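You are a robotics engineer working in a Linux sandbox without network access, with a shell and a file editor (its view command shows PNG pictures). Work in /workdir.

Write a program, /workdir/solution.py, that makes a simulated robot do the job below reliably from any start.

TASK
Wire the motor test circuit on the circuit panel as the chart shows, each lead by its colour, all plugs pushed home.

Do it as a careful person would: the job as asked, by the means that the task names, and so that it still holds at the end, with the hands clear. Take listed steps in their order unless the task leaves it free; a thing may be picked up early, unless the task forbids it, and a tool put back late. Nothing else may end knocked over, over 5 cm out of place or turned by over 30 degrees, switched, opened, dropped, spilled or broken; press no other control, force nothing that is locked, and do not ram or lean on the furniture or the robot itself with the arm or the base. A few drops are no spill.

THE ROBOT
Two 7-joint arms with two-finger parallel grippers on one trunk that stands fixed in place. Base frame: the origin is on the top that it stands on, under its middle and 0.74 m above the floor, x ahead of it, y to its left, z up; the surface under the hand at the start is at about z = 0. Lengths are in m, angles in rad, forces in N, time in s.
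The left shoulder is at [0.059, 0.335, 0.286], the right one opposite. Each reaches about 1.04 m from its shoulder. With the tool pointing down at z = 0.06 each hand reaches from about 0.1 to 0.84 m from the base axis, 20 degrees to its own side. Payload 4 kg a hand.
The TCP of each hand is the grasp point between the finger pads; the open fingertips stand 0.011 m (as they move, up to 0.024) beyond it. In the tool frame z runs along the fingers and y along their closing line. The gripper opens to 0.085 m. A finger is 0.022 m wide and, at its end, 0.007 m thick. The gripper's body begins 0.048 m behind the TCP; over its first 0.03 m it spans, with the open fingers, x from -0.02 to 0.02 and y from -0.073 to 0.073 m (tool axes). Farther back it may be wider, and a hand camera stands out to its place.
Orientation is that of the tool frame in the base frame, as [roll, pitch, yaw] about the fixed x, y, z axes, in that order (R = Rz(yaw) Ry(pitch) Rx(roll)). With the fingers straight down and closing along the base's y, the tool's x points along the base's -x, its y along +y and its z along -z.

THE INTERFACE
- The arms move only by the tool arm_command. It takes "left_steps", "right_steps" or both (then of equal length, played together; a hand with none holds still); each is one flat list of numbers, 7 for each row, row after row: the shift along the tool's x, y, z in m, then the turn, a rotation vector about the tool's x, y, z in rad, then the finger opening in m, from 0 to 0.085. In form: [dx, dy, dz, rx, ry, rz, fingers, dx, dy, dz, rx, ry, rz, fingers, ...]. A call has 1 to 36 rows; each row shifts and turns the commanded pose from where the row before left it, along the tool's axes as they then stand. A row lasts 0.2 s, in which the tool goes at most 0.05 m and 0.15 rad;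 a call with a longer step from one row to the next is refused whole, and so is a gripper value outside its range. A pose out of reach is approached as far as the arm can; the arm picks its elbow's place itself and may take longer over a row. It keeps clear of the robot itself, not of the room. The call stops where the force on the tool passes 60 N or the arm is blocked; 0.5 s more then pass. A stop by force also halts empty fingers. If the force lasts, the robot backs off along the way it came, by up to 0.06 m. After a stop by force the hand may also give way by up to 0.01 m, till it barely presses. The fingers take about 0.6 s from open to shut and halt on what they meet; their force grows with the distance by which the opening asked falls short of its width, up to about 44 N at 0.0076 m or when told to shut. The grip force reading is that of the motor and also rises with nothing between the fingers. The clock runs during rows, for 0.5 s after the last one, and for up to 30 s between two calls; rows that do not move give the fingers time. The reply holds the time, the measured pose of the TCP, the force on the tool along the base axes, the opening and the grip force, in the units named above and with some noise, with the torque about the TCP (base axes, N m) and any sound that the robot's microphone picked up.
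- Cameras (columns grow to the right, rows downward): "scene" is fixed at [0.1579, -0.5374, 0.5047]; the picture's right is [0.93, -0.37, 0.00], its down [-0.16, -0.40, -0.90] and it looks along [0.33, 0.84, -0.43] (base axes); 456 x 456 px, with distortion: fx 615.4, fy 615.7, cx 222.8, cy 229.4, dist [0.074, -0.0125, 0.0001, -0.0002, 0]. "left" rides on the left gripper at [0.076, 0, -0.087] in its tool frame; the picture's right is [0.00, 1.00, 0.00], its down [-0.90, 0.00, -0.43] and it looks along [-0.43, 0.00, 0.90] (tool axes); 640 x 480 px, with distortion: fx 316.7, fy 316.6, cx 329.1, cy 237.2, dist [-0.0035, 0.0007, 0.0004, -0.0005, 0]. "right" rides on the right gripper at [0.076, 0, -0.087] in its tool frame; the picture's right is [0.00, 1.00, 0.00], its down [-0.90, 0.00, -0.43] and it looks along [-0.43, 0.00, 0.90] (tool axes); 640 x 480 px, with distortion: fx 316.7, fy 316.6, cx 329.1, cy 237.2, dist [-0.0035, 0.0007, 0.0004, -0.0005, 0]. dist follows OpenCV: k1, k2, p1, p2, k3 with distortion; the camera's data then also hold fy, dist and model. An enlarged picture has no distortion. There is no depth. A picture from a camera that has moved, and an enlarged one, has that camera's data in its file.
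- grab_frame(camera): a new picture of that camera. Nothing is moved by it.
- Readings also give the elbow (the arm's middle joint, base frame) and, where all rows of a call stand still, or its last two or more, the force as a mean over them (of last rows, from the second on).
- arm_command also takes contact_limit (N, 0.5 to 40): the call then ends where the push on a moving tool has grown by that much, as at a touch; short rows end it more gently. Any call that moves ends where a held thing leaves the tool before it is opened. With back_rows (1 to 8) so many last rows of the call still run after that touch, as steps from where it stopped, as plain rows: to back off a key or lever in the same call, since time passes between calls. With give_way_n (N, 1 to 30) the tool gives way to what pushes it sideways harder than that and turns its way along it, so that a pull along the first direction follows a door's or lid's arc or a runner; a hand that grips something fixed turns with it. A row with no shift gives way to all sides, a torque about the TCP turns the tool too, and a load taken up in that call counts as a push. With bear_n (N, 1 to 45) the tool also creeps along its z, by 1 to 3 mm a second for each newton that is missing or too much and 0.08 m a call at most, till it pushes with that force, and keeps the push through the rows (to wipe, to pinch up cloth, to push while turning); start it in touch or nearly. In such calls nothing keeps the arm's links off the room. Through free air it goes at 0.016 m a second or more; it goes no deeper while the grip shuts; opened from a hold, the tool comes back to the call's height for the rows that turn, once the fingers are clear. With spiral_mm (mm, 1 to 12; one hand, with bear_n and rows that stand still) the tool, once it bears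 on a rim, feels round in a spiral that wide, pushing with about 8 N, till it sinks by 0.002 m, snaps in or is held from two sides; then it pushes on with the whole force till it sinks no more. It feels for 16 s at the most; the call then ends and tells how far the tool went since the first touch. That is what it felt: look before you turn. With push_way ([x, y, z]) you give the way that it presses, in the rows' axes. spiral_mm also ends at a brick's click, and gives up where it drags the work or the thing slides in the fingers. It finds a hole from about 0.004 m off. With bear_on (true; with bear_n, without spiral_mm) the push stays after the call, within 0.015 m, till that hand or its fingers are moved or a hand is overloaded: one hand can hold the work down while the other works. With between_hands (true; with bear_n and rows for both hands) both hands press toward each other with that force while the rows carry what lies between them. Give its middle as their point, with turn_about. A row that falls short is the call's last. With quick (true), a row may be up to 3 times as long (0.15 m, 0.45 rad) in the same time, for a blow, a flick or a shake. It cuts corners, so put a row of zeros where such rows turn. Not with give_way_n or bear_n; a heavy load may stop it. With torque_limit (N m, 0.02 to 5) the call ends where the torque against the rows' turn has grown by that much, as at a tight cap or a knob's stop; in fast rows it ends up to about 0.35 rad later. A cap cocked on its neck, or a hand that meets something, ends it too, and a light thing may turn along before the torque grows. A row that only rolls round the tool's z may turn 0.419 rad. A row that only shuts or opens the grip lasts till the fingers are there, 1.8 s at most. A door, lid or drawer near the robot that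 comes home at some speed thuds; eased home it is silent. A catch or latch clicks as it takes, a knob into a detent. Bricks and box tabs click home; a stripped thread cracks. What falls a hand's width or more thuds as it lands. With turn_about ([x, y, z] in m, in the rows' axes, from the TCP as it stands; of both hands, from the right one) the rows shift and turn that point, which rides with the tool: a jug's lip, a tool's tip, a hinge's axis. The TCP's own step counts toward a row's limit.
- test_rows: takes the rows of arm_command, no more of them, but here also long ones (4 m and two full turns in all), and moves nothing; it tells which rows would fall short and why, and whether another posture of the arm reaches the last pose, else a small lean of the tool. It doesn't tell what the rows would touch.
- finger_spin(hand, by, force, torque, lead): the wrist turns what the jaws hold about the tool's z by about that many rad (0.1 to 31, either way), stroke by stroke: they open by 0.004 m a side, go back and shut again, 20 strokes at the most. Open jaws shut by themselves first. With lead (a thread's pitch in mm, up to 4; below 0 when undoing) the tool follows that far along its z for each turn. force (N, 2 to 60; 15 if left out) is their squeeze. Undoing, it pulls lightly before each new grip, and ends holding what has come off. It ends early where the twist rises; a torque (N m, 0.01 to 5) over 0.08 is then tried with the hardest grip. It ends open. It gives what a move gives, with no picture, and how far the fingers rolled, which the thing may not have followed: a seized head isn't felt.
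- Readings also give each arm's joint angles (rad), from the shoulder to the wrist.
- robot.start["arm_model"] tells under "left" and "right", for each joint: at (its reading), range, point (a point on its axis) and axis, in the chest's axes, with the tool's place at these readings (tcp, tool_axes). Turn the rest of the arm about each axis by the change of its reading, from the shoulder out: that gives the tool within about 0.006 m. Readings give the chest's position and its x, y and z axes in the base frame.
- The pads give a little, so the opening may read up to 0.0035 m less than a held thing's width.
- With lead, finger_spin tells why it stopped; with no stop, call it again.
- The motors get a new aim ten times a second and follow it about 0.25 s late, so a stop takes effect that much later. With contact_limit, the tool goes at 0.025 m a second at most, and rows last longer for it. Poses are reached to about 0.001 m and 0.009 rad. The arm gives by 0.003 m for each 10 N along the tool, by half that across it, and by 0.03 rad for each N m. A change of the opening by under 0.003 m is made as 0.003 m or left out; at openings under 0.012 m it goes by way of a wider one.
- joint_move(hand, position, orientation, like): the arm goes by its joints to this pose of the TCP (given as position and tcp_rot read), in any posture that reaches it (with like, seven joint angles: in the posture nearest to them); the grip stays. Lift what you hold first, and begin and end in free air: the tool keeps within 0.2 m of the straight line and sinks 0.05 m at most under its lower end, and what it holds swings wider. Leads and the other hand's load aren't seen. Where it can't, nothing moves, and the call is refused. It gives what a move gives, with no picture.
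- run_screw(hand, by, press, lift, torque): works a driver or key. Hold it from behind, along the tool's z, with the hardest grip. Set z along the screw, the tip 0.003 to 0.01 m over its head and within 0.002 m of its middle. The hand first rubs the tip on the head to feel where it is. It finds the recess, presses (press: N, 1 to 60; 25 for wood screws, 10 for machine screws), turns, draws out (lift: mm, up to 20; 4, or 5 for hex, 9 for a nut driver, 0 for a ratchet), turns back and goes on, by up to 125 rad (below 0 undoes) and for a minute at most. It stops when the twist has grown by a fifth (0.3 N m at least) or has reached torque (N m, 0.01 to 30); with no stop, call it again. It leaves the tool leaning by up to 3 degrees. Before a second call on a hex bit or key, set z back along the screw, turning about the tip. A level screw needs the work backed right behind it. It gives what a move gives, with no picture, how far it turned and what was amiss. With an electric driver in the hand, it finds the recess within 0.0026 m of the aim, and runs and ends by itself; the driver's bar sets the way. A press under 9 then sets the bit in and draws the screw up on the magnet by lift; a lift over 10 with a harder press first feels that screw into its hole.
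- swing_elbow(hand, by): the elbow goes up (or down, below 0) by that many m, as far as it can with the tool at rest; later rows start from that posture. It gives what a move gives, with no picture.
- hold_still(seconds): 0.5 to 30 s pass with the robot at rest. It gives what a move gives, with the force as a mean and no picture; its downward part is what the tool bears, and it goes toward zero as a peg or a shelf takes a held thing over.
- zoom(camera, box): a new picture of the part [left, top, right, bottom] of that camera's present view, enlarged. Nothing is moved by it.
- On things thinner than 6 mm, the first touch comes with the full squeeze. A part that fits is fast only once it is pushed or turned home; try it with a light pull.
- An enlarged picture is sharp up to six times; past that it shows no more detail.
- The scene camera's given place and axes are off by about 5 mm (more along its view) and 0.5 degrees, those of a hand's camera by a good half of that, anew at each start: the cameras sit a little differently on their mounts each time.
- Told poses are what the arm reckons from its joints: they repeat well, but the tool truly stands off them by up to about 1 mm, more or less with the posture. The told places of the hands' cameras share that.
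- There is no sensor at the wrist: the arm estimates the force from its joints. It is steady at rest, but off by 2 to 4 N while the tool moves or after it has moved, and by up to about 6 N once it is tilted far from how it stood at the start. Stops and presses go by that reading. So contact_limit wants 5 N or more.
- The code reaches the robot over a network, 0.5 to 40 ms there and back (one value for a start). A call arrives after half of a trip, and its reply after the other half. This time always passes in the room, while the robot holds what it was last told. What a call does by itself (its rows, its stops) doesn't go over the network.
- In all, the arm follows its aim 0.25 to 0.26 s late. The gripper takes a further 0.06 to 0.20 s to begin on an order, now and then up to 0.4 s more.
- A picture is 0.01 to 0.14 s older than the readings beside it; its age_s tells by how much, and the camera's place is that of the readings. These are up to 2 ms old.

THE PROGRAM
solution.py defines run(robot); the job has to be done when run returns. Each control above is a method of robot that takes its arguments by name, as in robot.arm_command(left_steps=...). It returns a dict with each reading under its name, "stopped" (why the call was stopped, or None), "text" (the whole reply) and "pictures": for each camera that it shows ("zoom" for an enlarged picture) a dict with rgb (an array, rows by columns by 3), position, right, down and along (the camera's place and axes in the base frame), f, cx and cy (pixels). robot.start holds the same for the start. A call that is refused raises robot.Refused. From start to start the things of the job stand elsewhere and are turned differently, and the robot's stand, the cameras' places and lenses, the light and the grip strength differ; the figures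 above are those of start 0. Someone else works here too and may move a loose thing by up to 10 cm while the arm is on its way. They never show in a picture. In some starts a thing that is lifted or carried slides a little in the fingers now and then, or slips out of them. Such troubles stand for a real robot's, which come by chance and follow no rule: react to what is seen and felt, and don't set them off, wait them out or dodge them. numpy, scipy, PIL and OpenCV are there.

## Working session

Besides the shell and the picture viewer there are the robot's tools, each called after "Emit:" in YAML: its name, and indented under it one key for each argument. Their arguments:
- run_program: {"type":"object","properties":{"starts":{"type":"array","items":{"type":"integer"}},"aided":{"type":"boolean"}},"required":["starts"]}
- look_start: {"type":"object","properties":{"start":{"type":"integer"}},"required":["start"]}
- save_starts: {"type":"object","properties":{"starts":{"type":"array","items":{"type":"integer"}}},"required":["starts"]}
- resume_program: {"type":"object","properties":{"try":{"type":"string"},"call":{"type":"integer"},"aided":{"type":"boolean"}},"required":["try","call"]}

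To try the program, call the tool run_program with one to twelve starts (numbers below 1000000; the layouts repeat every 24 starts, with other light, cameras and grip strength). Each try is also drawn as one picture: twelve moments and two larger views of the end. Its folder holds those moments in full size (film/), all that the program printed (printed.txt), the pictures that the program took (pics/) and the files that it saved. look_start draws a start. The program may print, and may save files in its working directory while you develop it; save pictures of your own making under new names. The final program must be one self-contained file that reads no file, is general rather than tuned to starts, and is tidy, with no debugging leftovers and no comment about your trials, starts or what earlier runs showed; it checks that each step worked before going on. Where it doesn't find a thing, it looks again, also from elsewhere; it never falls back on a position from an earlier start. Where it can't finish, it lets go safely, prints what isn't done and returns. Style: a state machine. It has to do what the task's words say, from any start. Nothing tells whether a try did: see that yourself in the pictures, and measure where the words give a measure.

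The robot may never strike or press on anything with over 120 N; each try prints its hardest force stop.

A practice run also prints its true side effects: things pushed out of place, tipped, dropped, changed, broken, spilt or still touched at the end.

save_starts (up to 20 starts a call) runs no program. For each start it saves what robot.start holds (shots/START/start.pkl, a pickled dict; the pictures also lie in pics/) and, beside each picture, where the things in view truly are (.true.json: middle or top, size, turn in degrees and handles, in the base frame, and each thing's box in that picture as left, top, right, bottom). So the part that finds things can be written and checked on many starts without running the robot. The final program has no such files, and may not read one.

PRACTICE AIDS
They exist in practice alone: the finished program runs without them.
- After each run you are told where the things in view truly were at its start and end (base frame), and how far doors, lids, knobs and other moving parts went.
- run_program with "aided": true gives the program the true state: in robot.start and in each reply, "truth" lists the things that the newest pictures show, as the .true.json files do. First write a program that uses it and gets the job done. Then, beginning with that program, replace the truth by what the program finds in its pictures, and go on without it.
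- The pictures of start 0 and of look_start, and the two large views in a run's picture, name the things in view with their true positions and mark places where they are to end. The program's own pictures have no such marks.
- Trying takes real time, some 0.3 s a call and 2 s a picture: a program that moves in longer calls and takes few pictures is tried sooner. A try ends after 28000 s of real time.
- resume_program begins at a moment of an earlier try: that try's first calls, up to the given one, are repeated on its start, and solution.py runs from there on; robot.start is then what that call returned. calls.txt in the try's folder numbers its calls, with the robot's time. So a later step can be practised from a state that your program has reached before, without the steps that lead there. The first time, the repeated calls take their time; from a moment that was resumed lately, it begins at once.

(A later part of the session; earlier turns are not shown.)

View /workdir/tmp/m0.png

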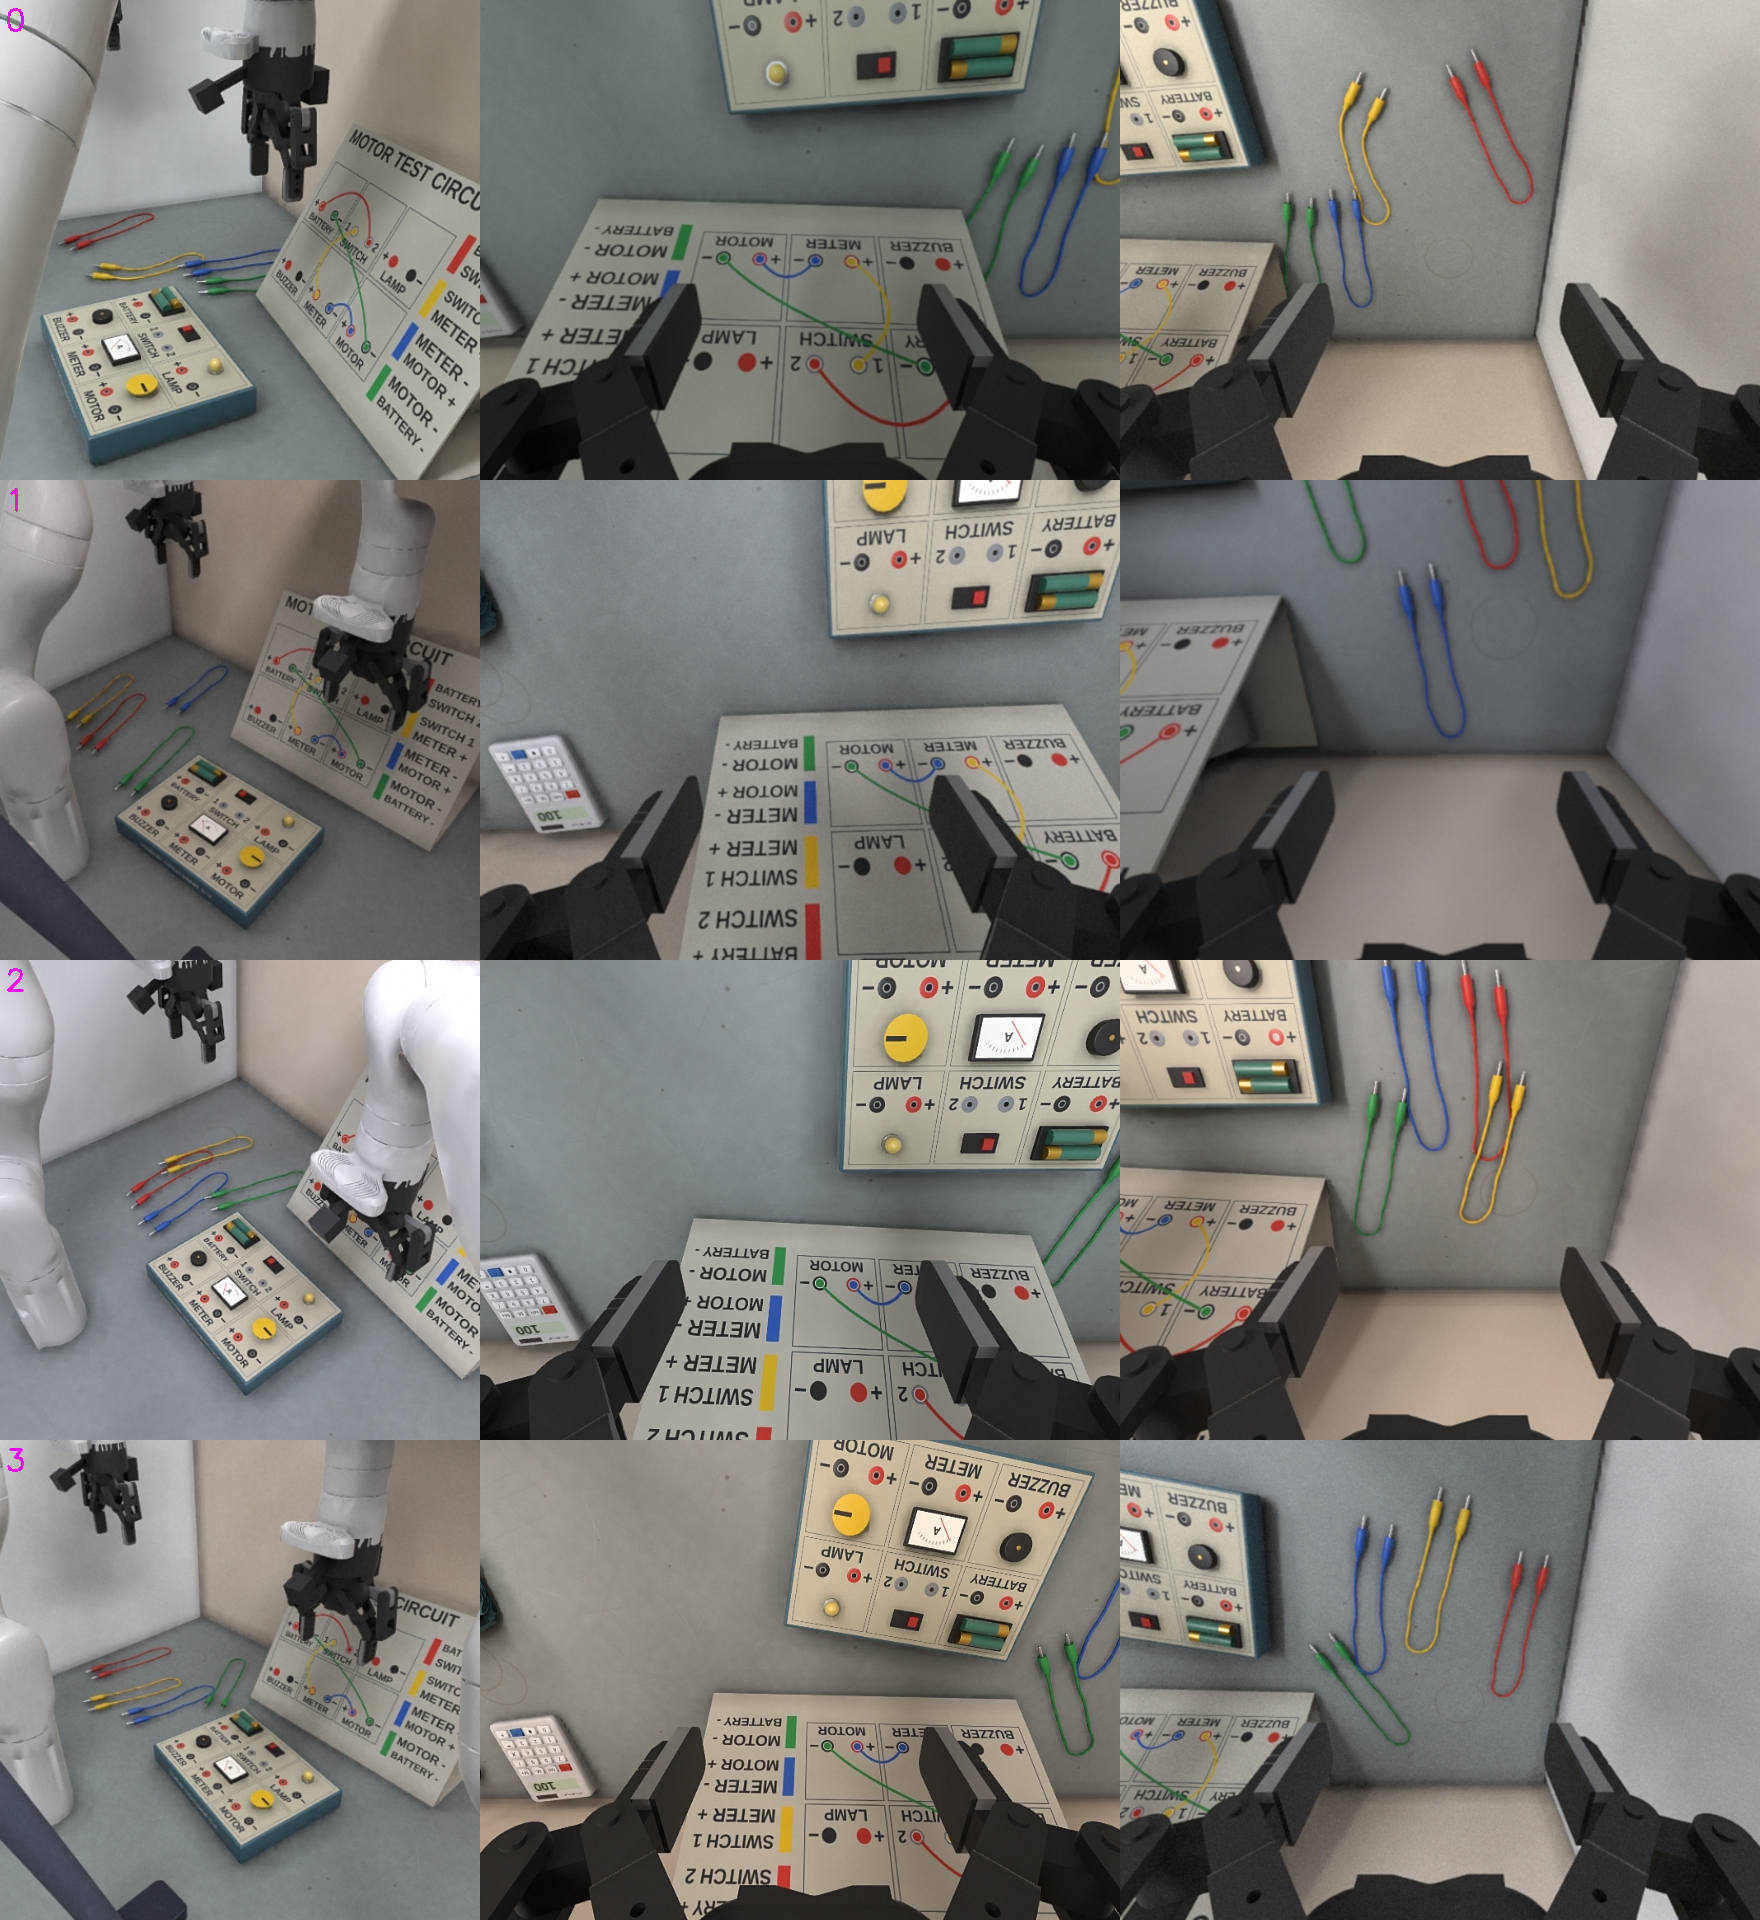

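View /workdir/tmp/m1.png

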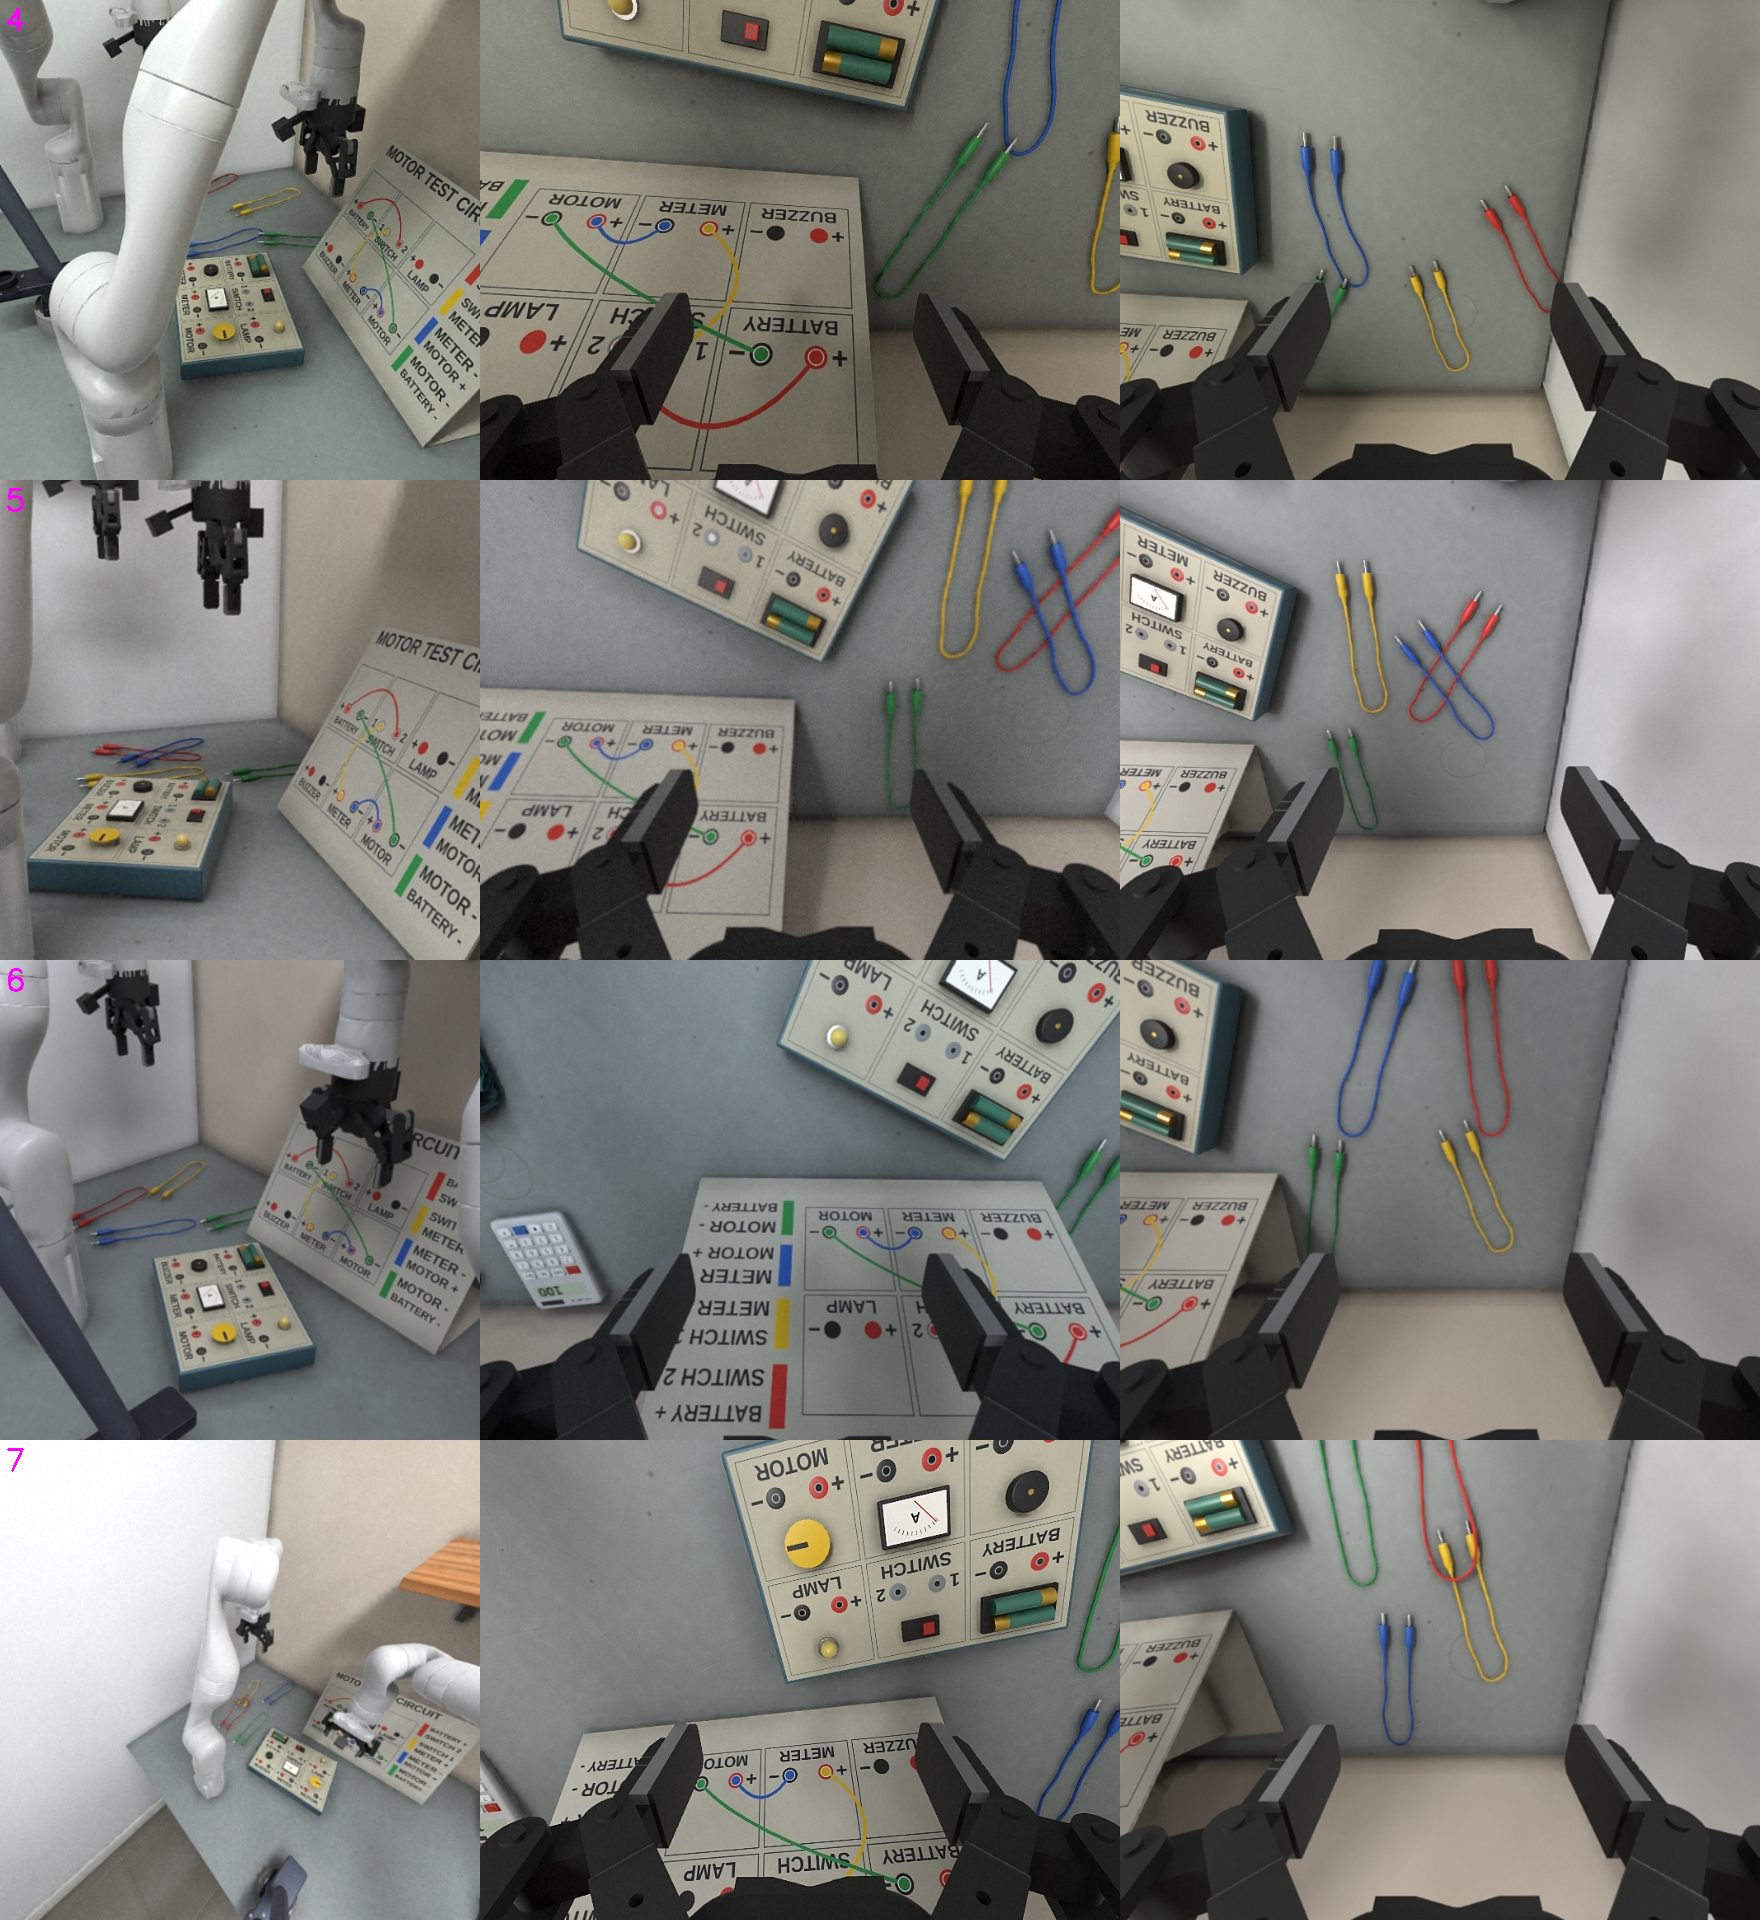

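View /workdir/tmp/m2.png

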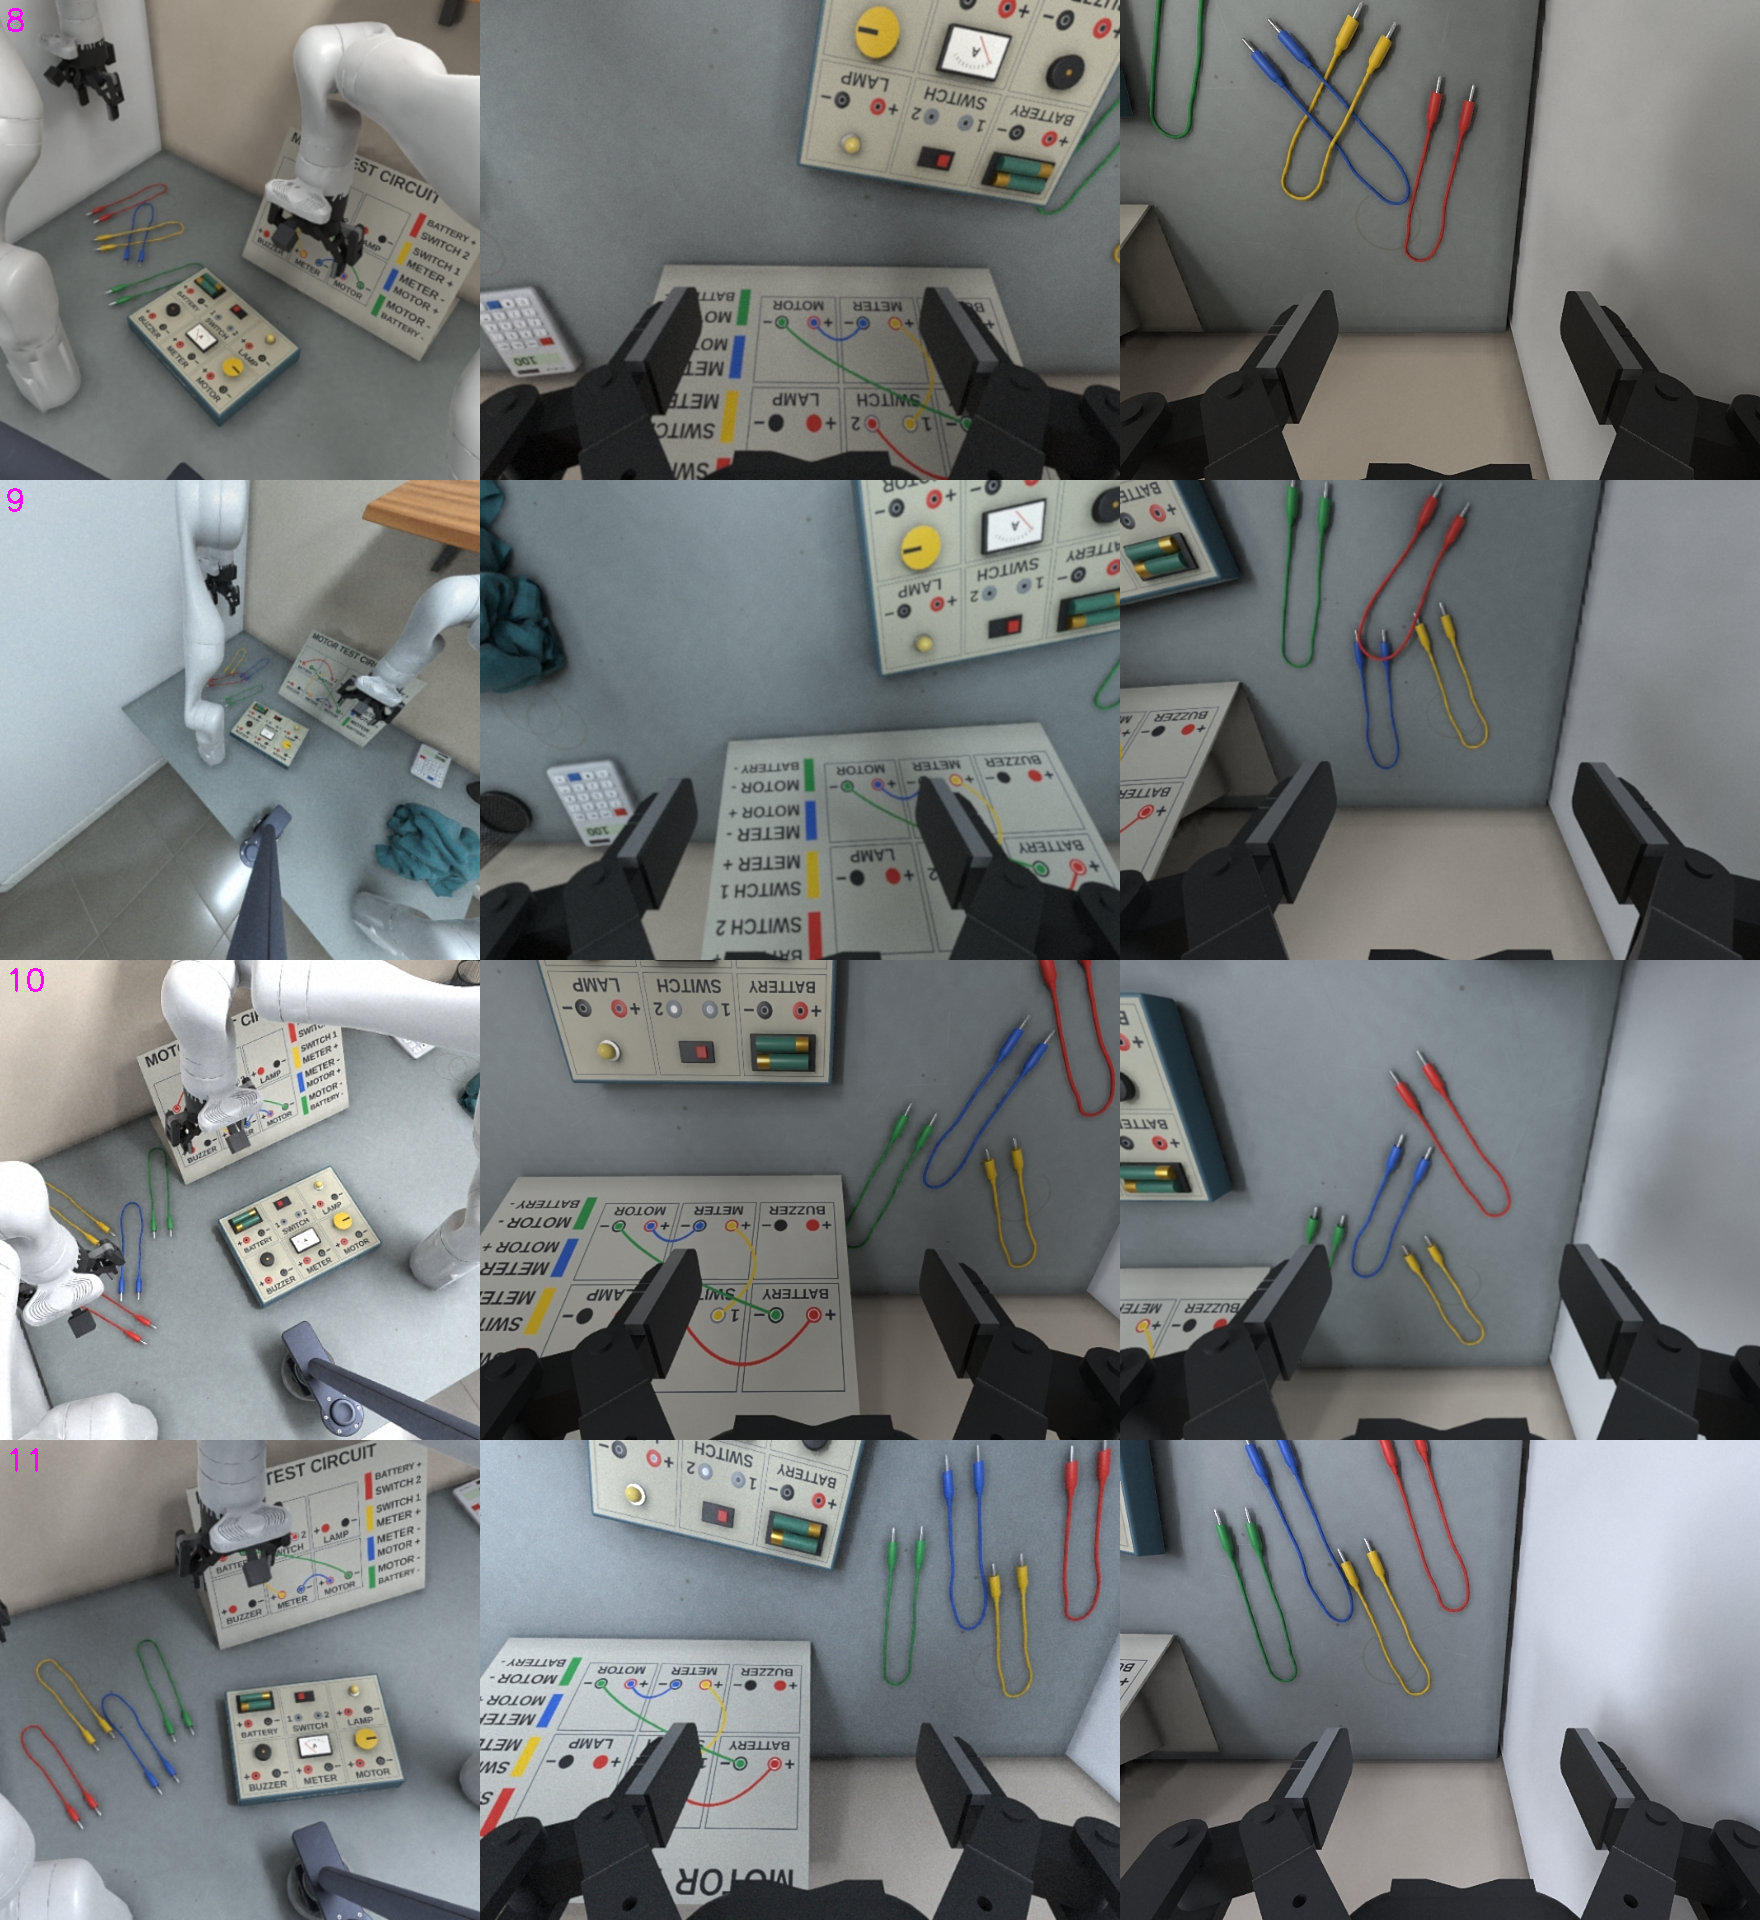

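View /workdir/tmp/m4.png

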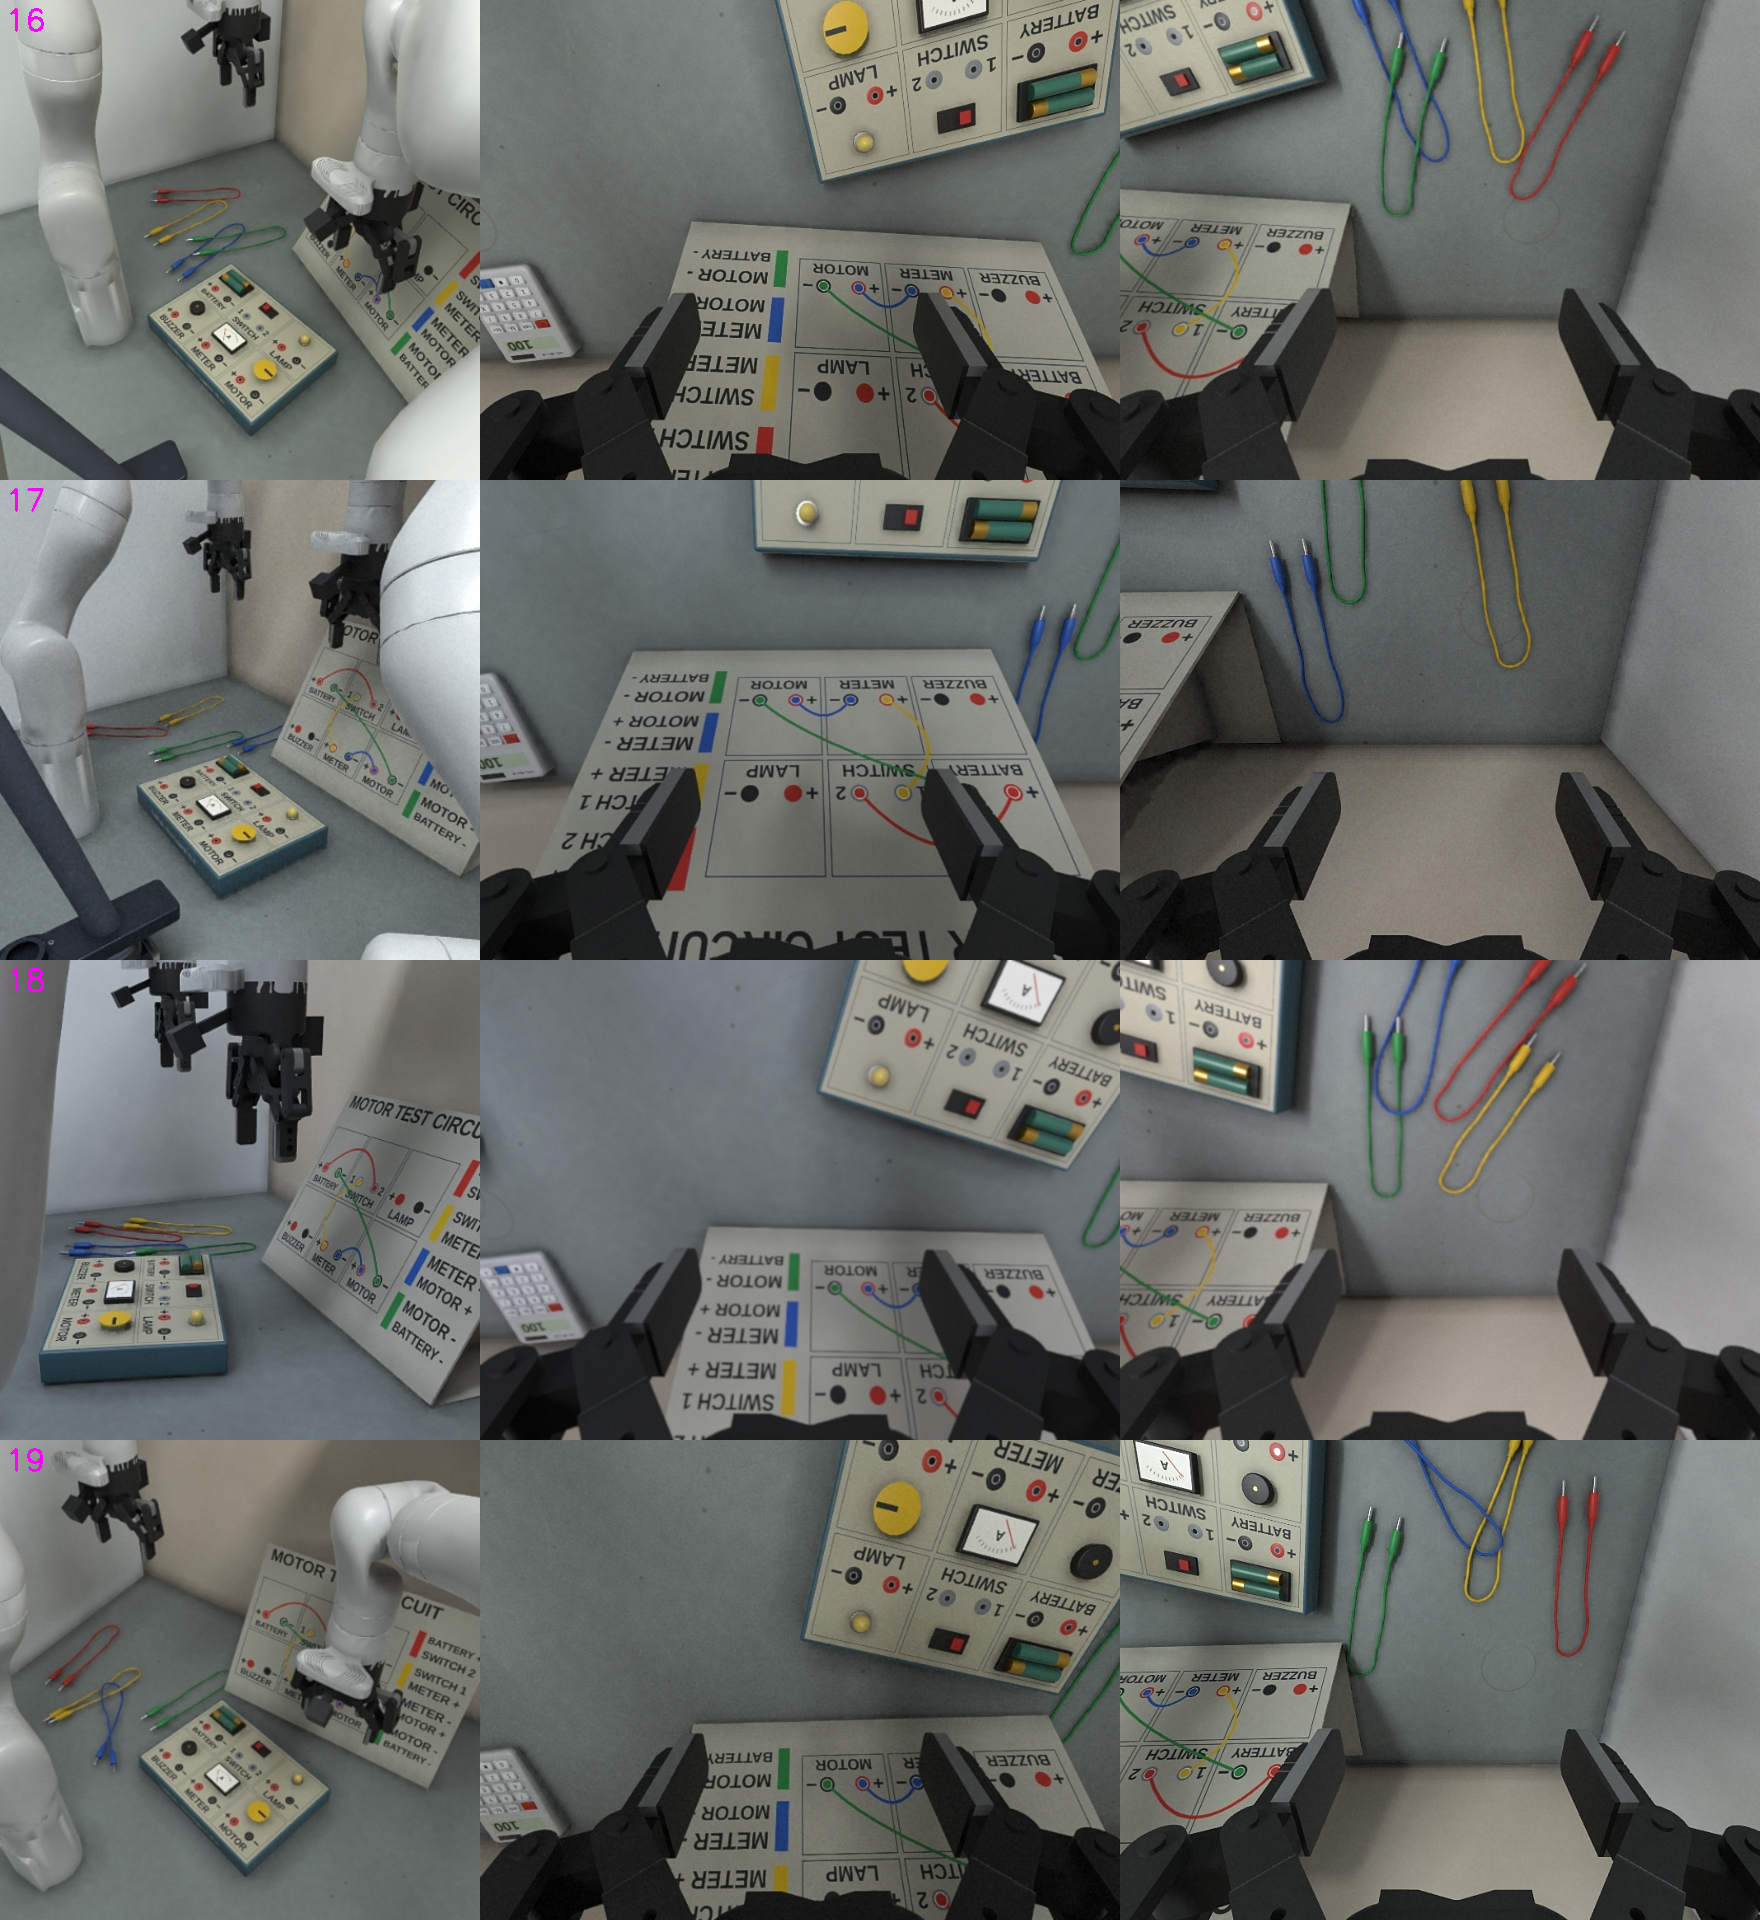

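```bash
cd /workdir; python3 - <<'E'
import cv2,numpy as np,json
a=cv2.imread('tmp/m3.png');b=cv2.imread('tmp/m5.png')
cv2.imwrite('tmp/m35.png',cv2.resize(np.hstack([a,b]),None,fx=0.55,fy=0.55,interpolation=cv2.INTER_AREA))
for s in (22,23):
  for x in json.load(open(f'shots/{s}/pics/000_scene.true.json'))['things']:
    if s==23 or 'plug' not in x['name']: print(s,x)
E
cat > lib0.py <<'E'
import numpy as np, cv2, time, pickle
from scipy.spatial.transform import Rotation as Rot
def pose(r,h):
    T=np.eye(4); T[:3,:3]=Rot.from_euler('xyz',r[h+'_tcp_rot']).as_matrix(); T[:3,3]=r[h+'_position']; return T
def mk(p,z,x):
    z=np.array(z,float); z/=np.linalg.norm(z); x=np.array(x,float); x-=z*(x@z); x/=np.linalg.norm(x)
    T=np.eye(4); T[:3,:3]=np.c_[x,np.cross(z,x),z]; T[:3,3]=p; return T
def rows(A,B,g,ds=0.04,da=0.12,n=1):
    rv=Rot.from_matrix(A[:3,:3].T@B[:3,:3]).as_rotvec(); d=B[:3,3]-A[:3,3]
    n=max(n,int(np.ceil(np.linalg.norm(d)/ds)),int(np.ceil(np.linalg.norm(rv)/da)))
    out=[]
    for i in range(n):
        R=A[:3,:3]@Rot.from_rotvec(rv*i/n).as_matrix()
        out.append([*(R.T@d/n),*(rv/n),g])
    return out
class B:
    def __init__(s,robot):
        s.robot=robot; s.r=robot.start; s.g={h:min(0.085,s.r[h+'_gripper_width']) for h in('left','right')}
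        for h in s.g:
            if s.r[h+'_grasp_force']>10: s.g[h]=0
    def T(s,h): return pose(s.r,h)
    def cmd(s,h,rw,**k):
        t=time.time()
        s.r=s.robot.arm_command(**{h+'_steps':[float(v) for r in rw for v in r]},**k)
        print(h,'t',s.r['t'],'dt %.1f'%(time.time()-t),s.r[h+'_position'],s.r[h+'_tcp_rot'],'F',s.r[h+'_force'],'w',s.r[h+'_gripper_width'],s.r[h+'_grasp_force'],'q',s.r[h+'_joint angles'],s.r['stopped'],list(s.r.get('pictures',{})))
        return s.r
    def go(s,h,T,g=None,ds=0.04,da=0.12,n=1,**k):
        if g is not None: s.g[h]=g
        rw=rows(s.T(h),T,s.g[h],ds,da,n)
        for i in range(0,len(rw),36): s.cmd(h,rw[i:i+36],**k)
        e=np.linalg.inv(T)@s.T(h)
        print('   err mm',np.round(e[:3,3]*1000,2),'deg',np.round(np.degrees(Rot.from_matrix(e[:3,:3]).as_rotvec()),2))
        return s.r
    def grip(s,h,g):
        s.g[h]=g; return s.cmd(h,[[0,0,0,0,0,0,g]])
    def pic(s,cam,box=None):
        t=time.time()
        r=s.robot.grab_frame(camera=cam) if box is None else s.robot.zoom(camera=cam,box=[int(b) for b in box])
        p=list(r['pictures'].values())[0]
        print('pic',cam,box,p['rgb'].shape,'dt %.1f'%(time.time()-t),list(r['pictures']))
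        return r
def proj(p,X):
    d=np.asarray(X)-p['position']; z=d@p['along']
    return np.stack([p['cx']+p['f']*(d@p['right'])/z,p['cy']+p.get('fy',p['f'])*(d@p['down'])/z],-1)
E
cat > exp1.py <<'E'
def run(robot):
    b=B(robot)
    print(robot.start.keys()); print(robot.start.get('truth'))
    r=b.go('right',mk([0.33,0.138,0.22],[0,0,-1],[-1,0,0]))
    print(r['text']); print(r.keys())
    r=b.go('right',mk([0.31,0.138,0.20],[-0.43,0,-0.9],[-1,0,0]))
    r=b.pic('right'); print(r['text']); print(r.keys())
    r=b.pic('right',[160,0,480,240]); print(r['text']); print({k:v for k,v in r['pictures']['zoom'].items() if k!='rgb'})
    r=b.pic('right',[280,180,380,255]); print({k:v for k,v in r['pictures']['zoom'].items() if k!='rgb'})
    r=b.pic('right',[0,0,640,480]); print({k:v for k,v in r['pictures']['zoom'].items() if k!='rgb'})
    r=b.go('left',mk([0.30,0.555,0.06],[0,0,-1],[-1,0,0]))
    r=b.pic('left')
    p=r['pictures']['left']; u=proj(p,[0.277,0.558,0.006])
    r=b.pic('left',[u[0]-80,u[1]-80,u[0]+80,u[1]+80])
    print(r.get('truth'))
    b.pic('scene',[180,0,400,220])
E
cat lib0.py exp1.py > solution.py
```

```text
22 {'name': 'red patch lead', 'centre': [0.402, 0.633, 0.002], 'corners': [[0.314, 0.617, 0.006], [0.474, 0.627, 0.002], [0.471, 0.653, 0.002], [0.324, 0.65, 0.006]], 'top_z': 0.006, 'box': [113, 197, 168, 222]}
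22 {'name': 'yellow patch lead', 'centre': [0.574, 0.606, 0.002], 'corners': [[0.491, 0.582, 0.006], [0.647, 0.601, 0.002], [0.642, 0.626, 0.002], [0.488, 0.616, 0.006]], 'top_z': 0.006, 'box': [176, 181, 226, 205]}
22 {'name': 'blue patch lead', 'centre': [0.377, 0.466, 0.002], 'corners': [[0.301, 0.424, 0.006], [0.449, 0.477, 0.002], [0.443, 0.498, 0.002], [0.291, 0.456, 0.006]], 'top_z': 0.006, 'box': [139, 227, 192, 264]}
22 {'name': 'green patch lead', 'centre': [0.483, 0.544, 0.002], 'corners': [[0.414, 0.498, 0.006], [0.557, 0.555, 0.002], [0.55, 0.58, 0.002], [0.396, 0.527, 0.006]], 'top_z': 0.006, 'box': [163, 198, 210, 229]}
22 {'name': 'wiring chart', 'centre': [0.61, 0.119, 0.133], 'size': [0.42, 0.193, 0.265], 'yaw': -90.0, 'tilt': 0, 'foot_top_z': [0.0, 0.265], 'box': [250, 127, 458, 351]}
22 {'name': 'circuit panel', 'centre': [0.312, 0.204, 0.028], 'size': [0.272, 0.198, 0.056], 'yaw': -102.0, 'tilt': 0, 'foot_top_z': [0.0, 0.056], 'box': [138, 254, 293, 396]}
22 {'name': 'teal t-shirt', 'centre': [0.332, -0.357, 0.044], 'corners': [[0.231, -0.442, 0.002], [0.408, -0.42, 0.061], [0.404, -0.267, 0.003], [0.185, -0.292, 0.007]], 'top_z': 0.144, 'own_corners': [[0.324, -0.263, 0.004], [0.352, -0.368, 0.002], [0.204, -0.276, 0.012], [0.392, -0.288, 0.001]], 'lies_open': 0.12, 'neck': [0.3, -0.468, 0.004]}
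22 {'name': 'calculator', 'centre': [0.62, -0.28, 0.01], 'size': [0.1, 0.145, 0.02], 'yaw': -82.0, 'tilt': 0, 'foot_top_z': [0.0, 0.02]}
23 {'name': 'red patch lead', 'centre': [0.403, 0.389, 0.002], 'corners': [[0.338, 0.332, 0.006], [0.471, 0.416, 0.002], [0.456, 0.436, 0.002], [0.321, 0.361, 0.006]], 'top_z': 0.006, 'box': [185, 218, 230, 233]}
23 {'name': 'red plug', 'centre': [0.3, 0.349, 0.006], 'size': [0.011, 0.011, 0.051], 'yaw': -60.0, 'tilt': 90, 'foot_top_z': [0.0, 0.011], 'box': [170, 229, 185, 235]}
23 {'name': 'red plug', 'centre': [0.317, 0.32, 0.006], 'size': [0.011, 0.011, 0.051], 'yaw': -60.0, 'tilt': 90, 'foot_top_z': [0.0, 0.011], 'box': [179, 232, 194, 238]}
23 {'name': 'yellow patch lead', 'centre': [0.436, 0.254, 0.002], 'corners': [[0.353, 0.231, 0.006], [0.509, 0.249, 0.002], [0.504, 0.274, 0.002], [0.35, 0.265, 0.006]], 'top_z': 0.006, 'box': [205, 233, 265, 246]}
23 {'name': 'yellow plug', 'centre': [0.326, 0.263, 0.006], 'size': [0.011, 0.011, 0.051], 'yaw': -86.0, 'tilt': 90, 'foot_top_z': [0.0, 0.011], 'box': [186, 239, 205, 245]}
23 {'name': 'yellow plug', 'centre': [0.328, 0.229, 0.006], 'size': [0.011, 0.011, 0.051], 'yaw': -85.0, 'tilt': 90, 'foot_top_z': [0.0, 0.011], 'box': [190, 244, 210, 250]}
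23 {'name': 'blue patch lead', 'centre': [0.33, 0.199, 0.002], 'corners': [[0.25, 0.164, 0.006], [0.402, 0.203, 0.002], [0.398, 0.225, 0.002], [0.243, 0.197, 0.006]], 'top_z': 0.006, 'box': [170, 245, 233, 261]}
23 {'name': 'blue plug', 'centre': [0.219, 0.192, 0.006], 'size': [0.011, 0.011, 0.051], 'yaw': -78.0, 'tilt': 90, 'foot_top_z': [0.0, 0.011], 'box': [149, 255, 170, 261]}
23 {'name': 'blue plug', 'centre': [0.227, 0.159, 0.006], 'size': [0.011, 0.011, 0.051], 'yaw': -78.0, 'tilt': 90, 'foot_top_z': [0.0, 0.011], 'box': [155, 259, 176, 266]}
23 {'name': 'green patch lead', 'centre': [0.469, 0.096, 0.002], 'corners': [[0.542, 0.077, 0.002], [0.544, 0.103, 0.002], [0.386, 0.12, 0.006], [0.383, 0.086, 0.006]], 'top_z': 0.006, 'box': [238, 255, 293, 268]}
23 {'name': 'green plug', 'centre': [0.361, 0.122, 0.006], 'size': [0.011, 0.011, 0.051], 'yaw': -95.0, 'tilt': 90, 'foot_top_z': [0.0, 0.011], 'box': [216, 259, 238, 264]}
23 {'name': 'green plug', 'centre': [0.359, 0.088, 0.006], 'size': [0.011, 0.011, 0.051], 'yaw': -95.0, 'tilt': 90, 'foot_top_z': [0.0, 0.011]}
23 {'name': 'wiring chart', 'centre': [0.547, -0.183, 0.133], 'size': [0.42, 0.193, 0.265], 'yaw': -91.0, 'tilt': 0, 'foot_top_z': [0.0, 0.265], 'box': [283, 147, 459, 405]}
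23 {'name': 'circuit panel', 'centre': [0.261, -0.098, 0.028], 'size': [0.272, 0.198, 0.056], 'yaw': -88.0, 'tilt': 0, 'foot_top_z': [0.0, 0.056], 'box': [143, 261, 303, 373]}
```

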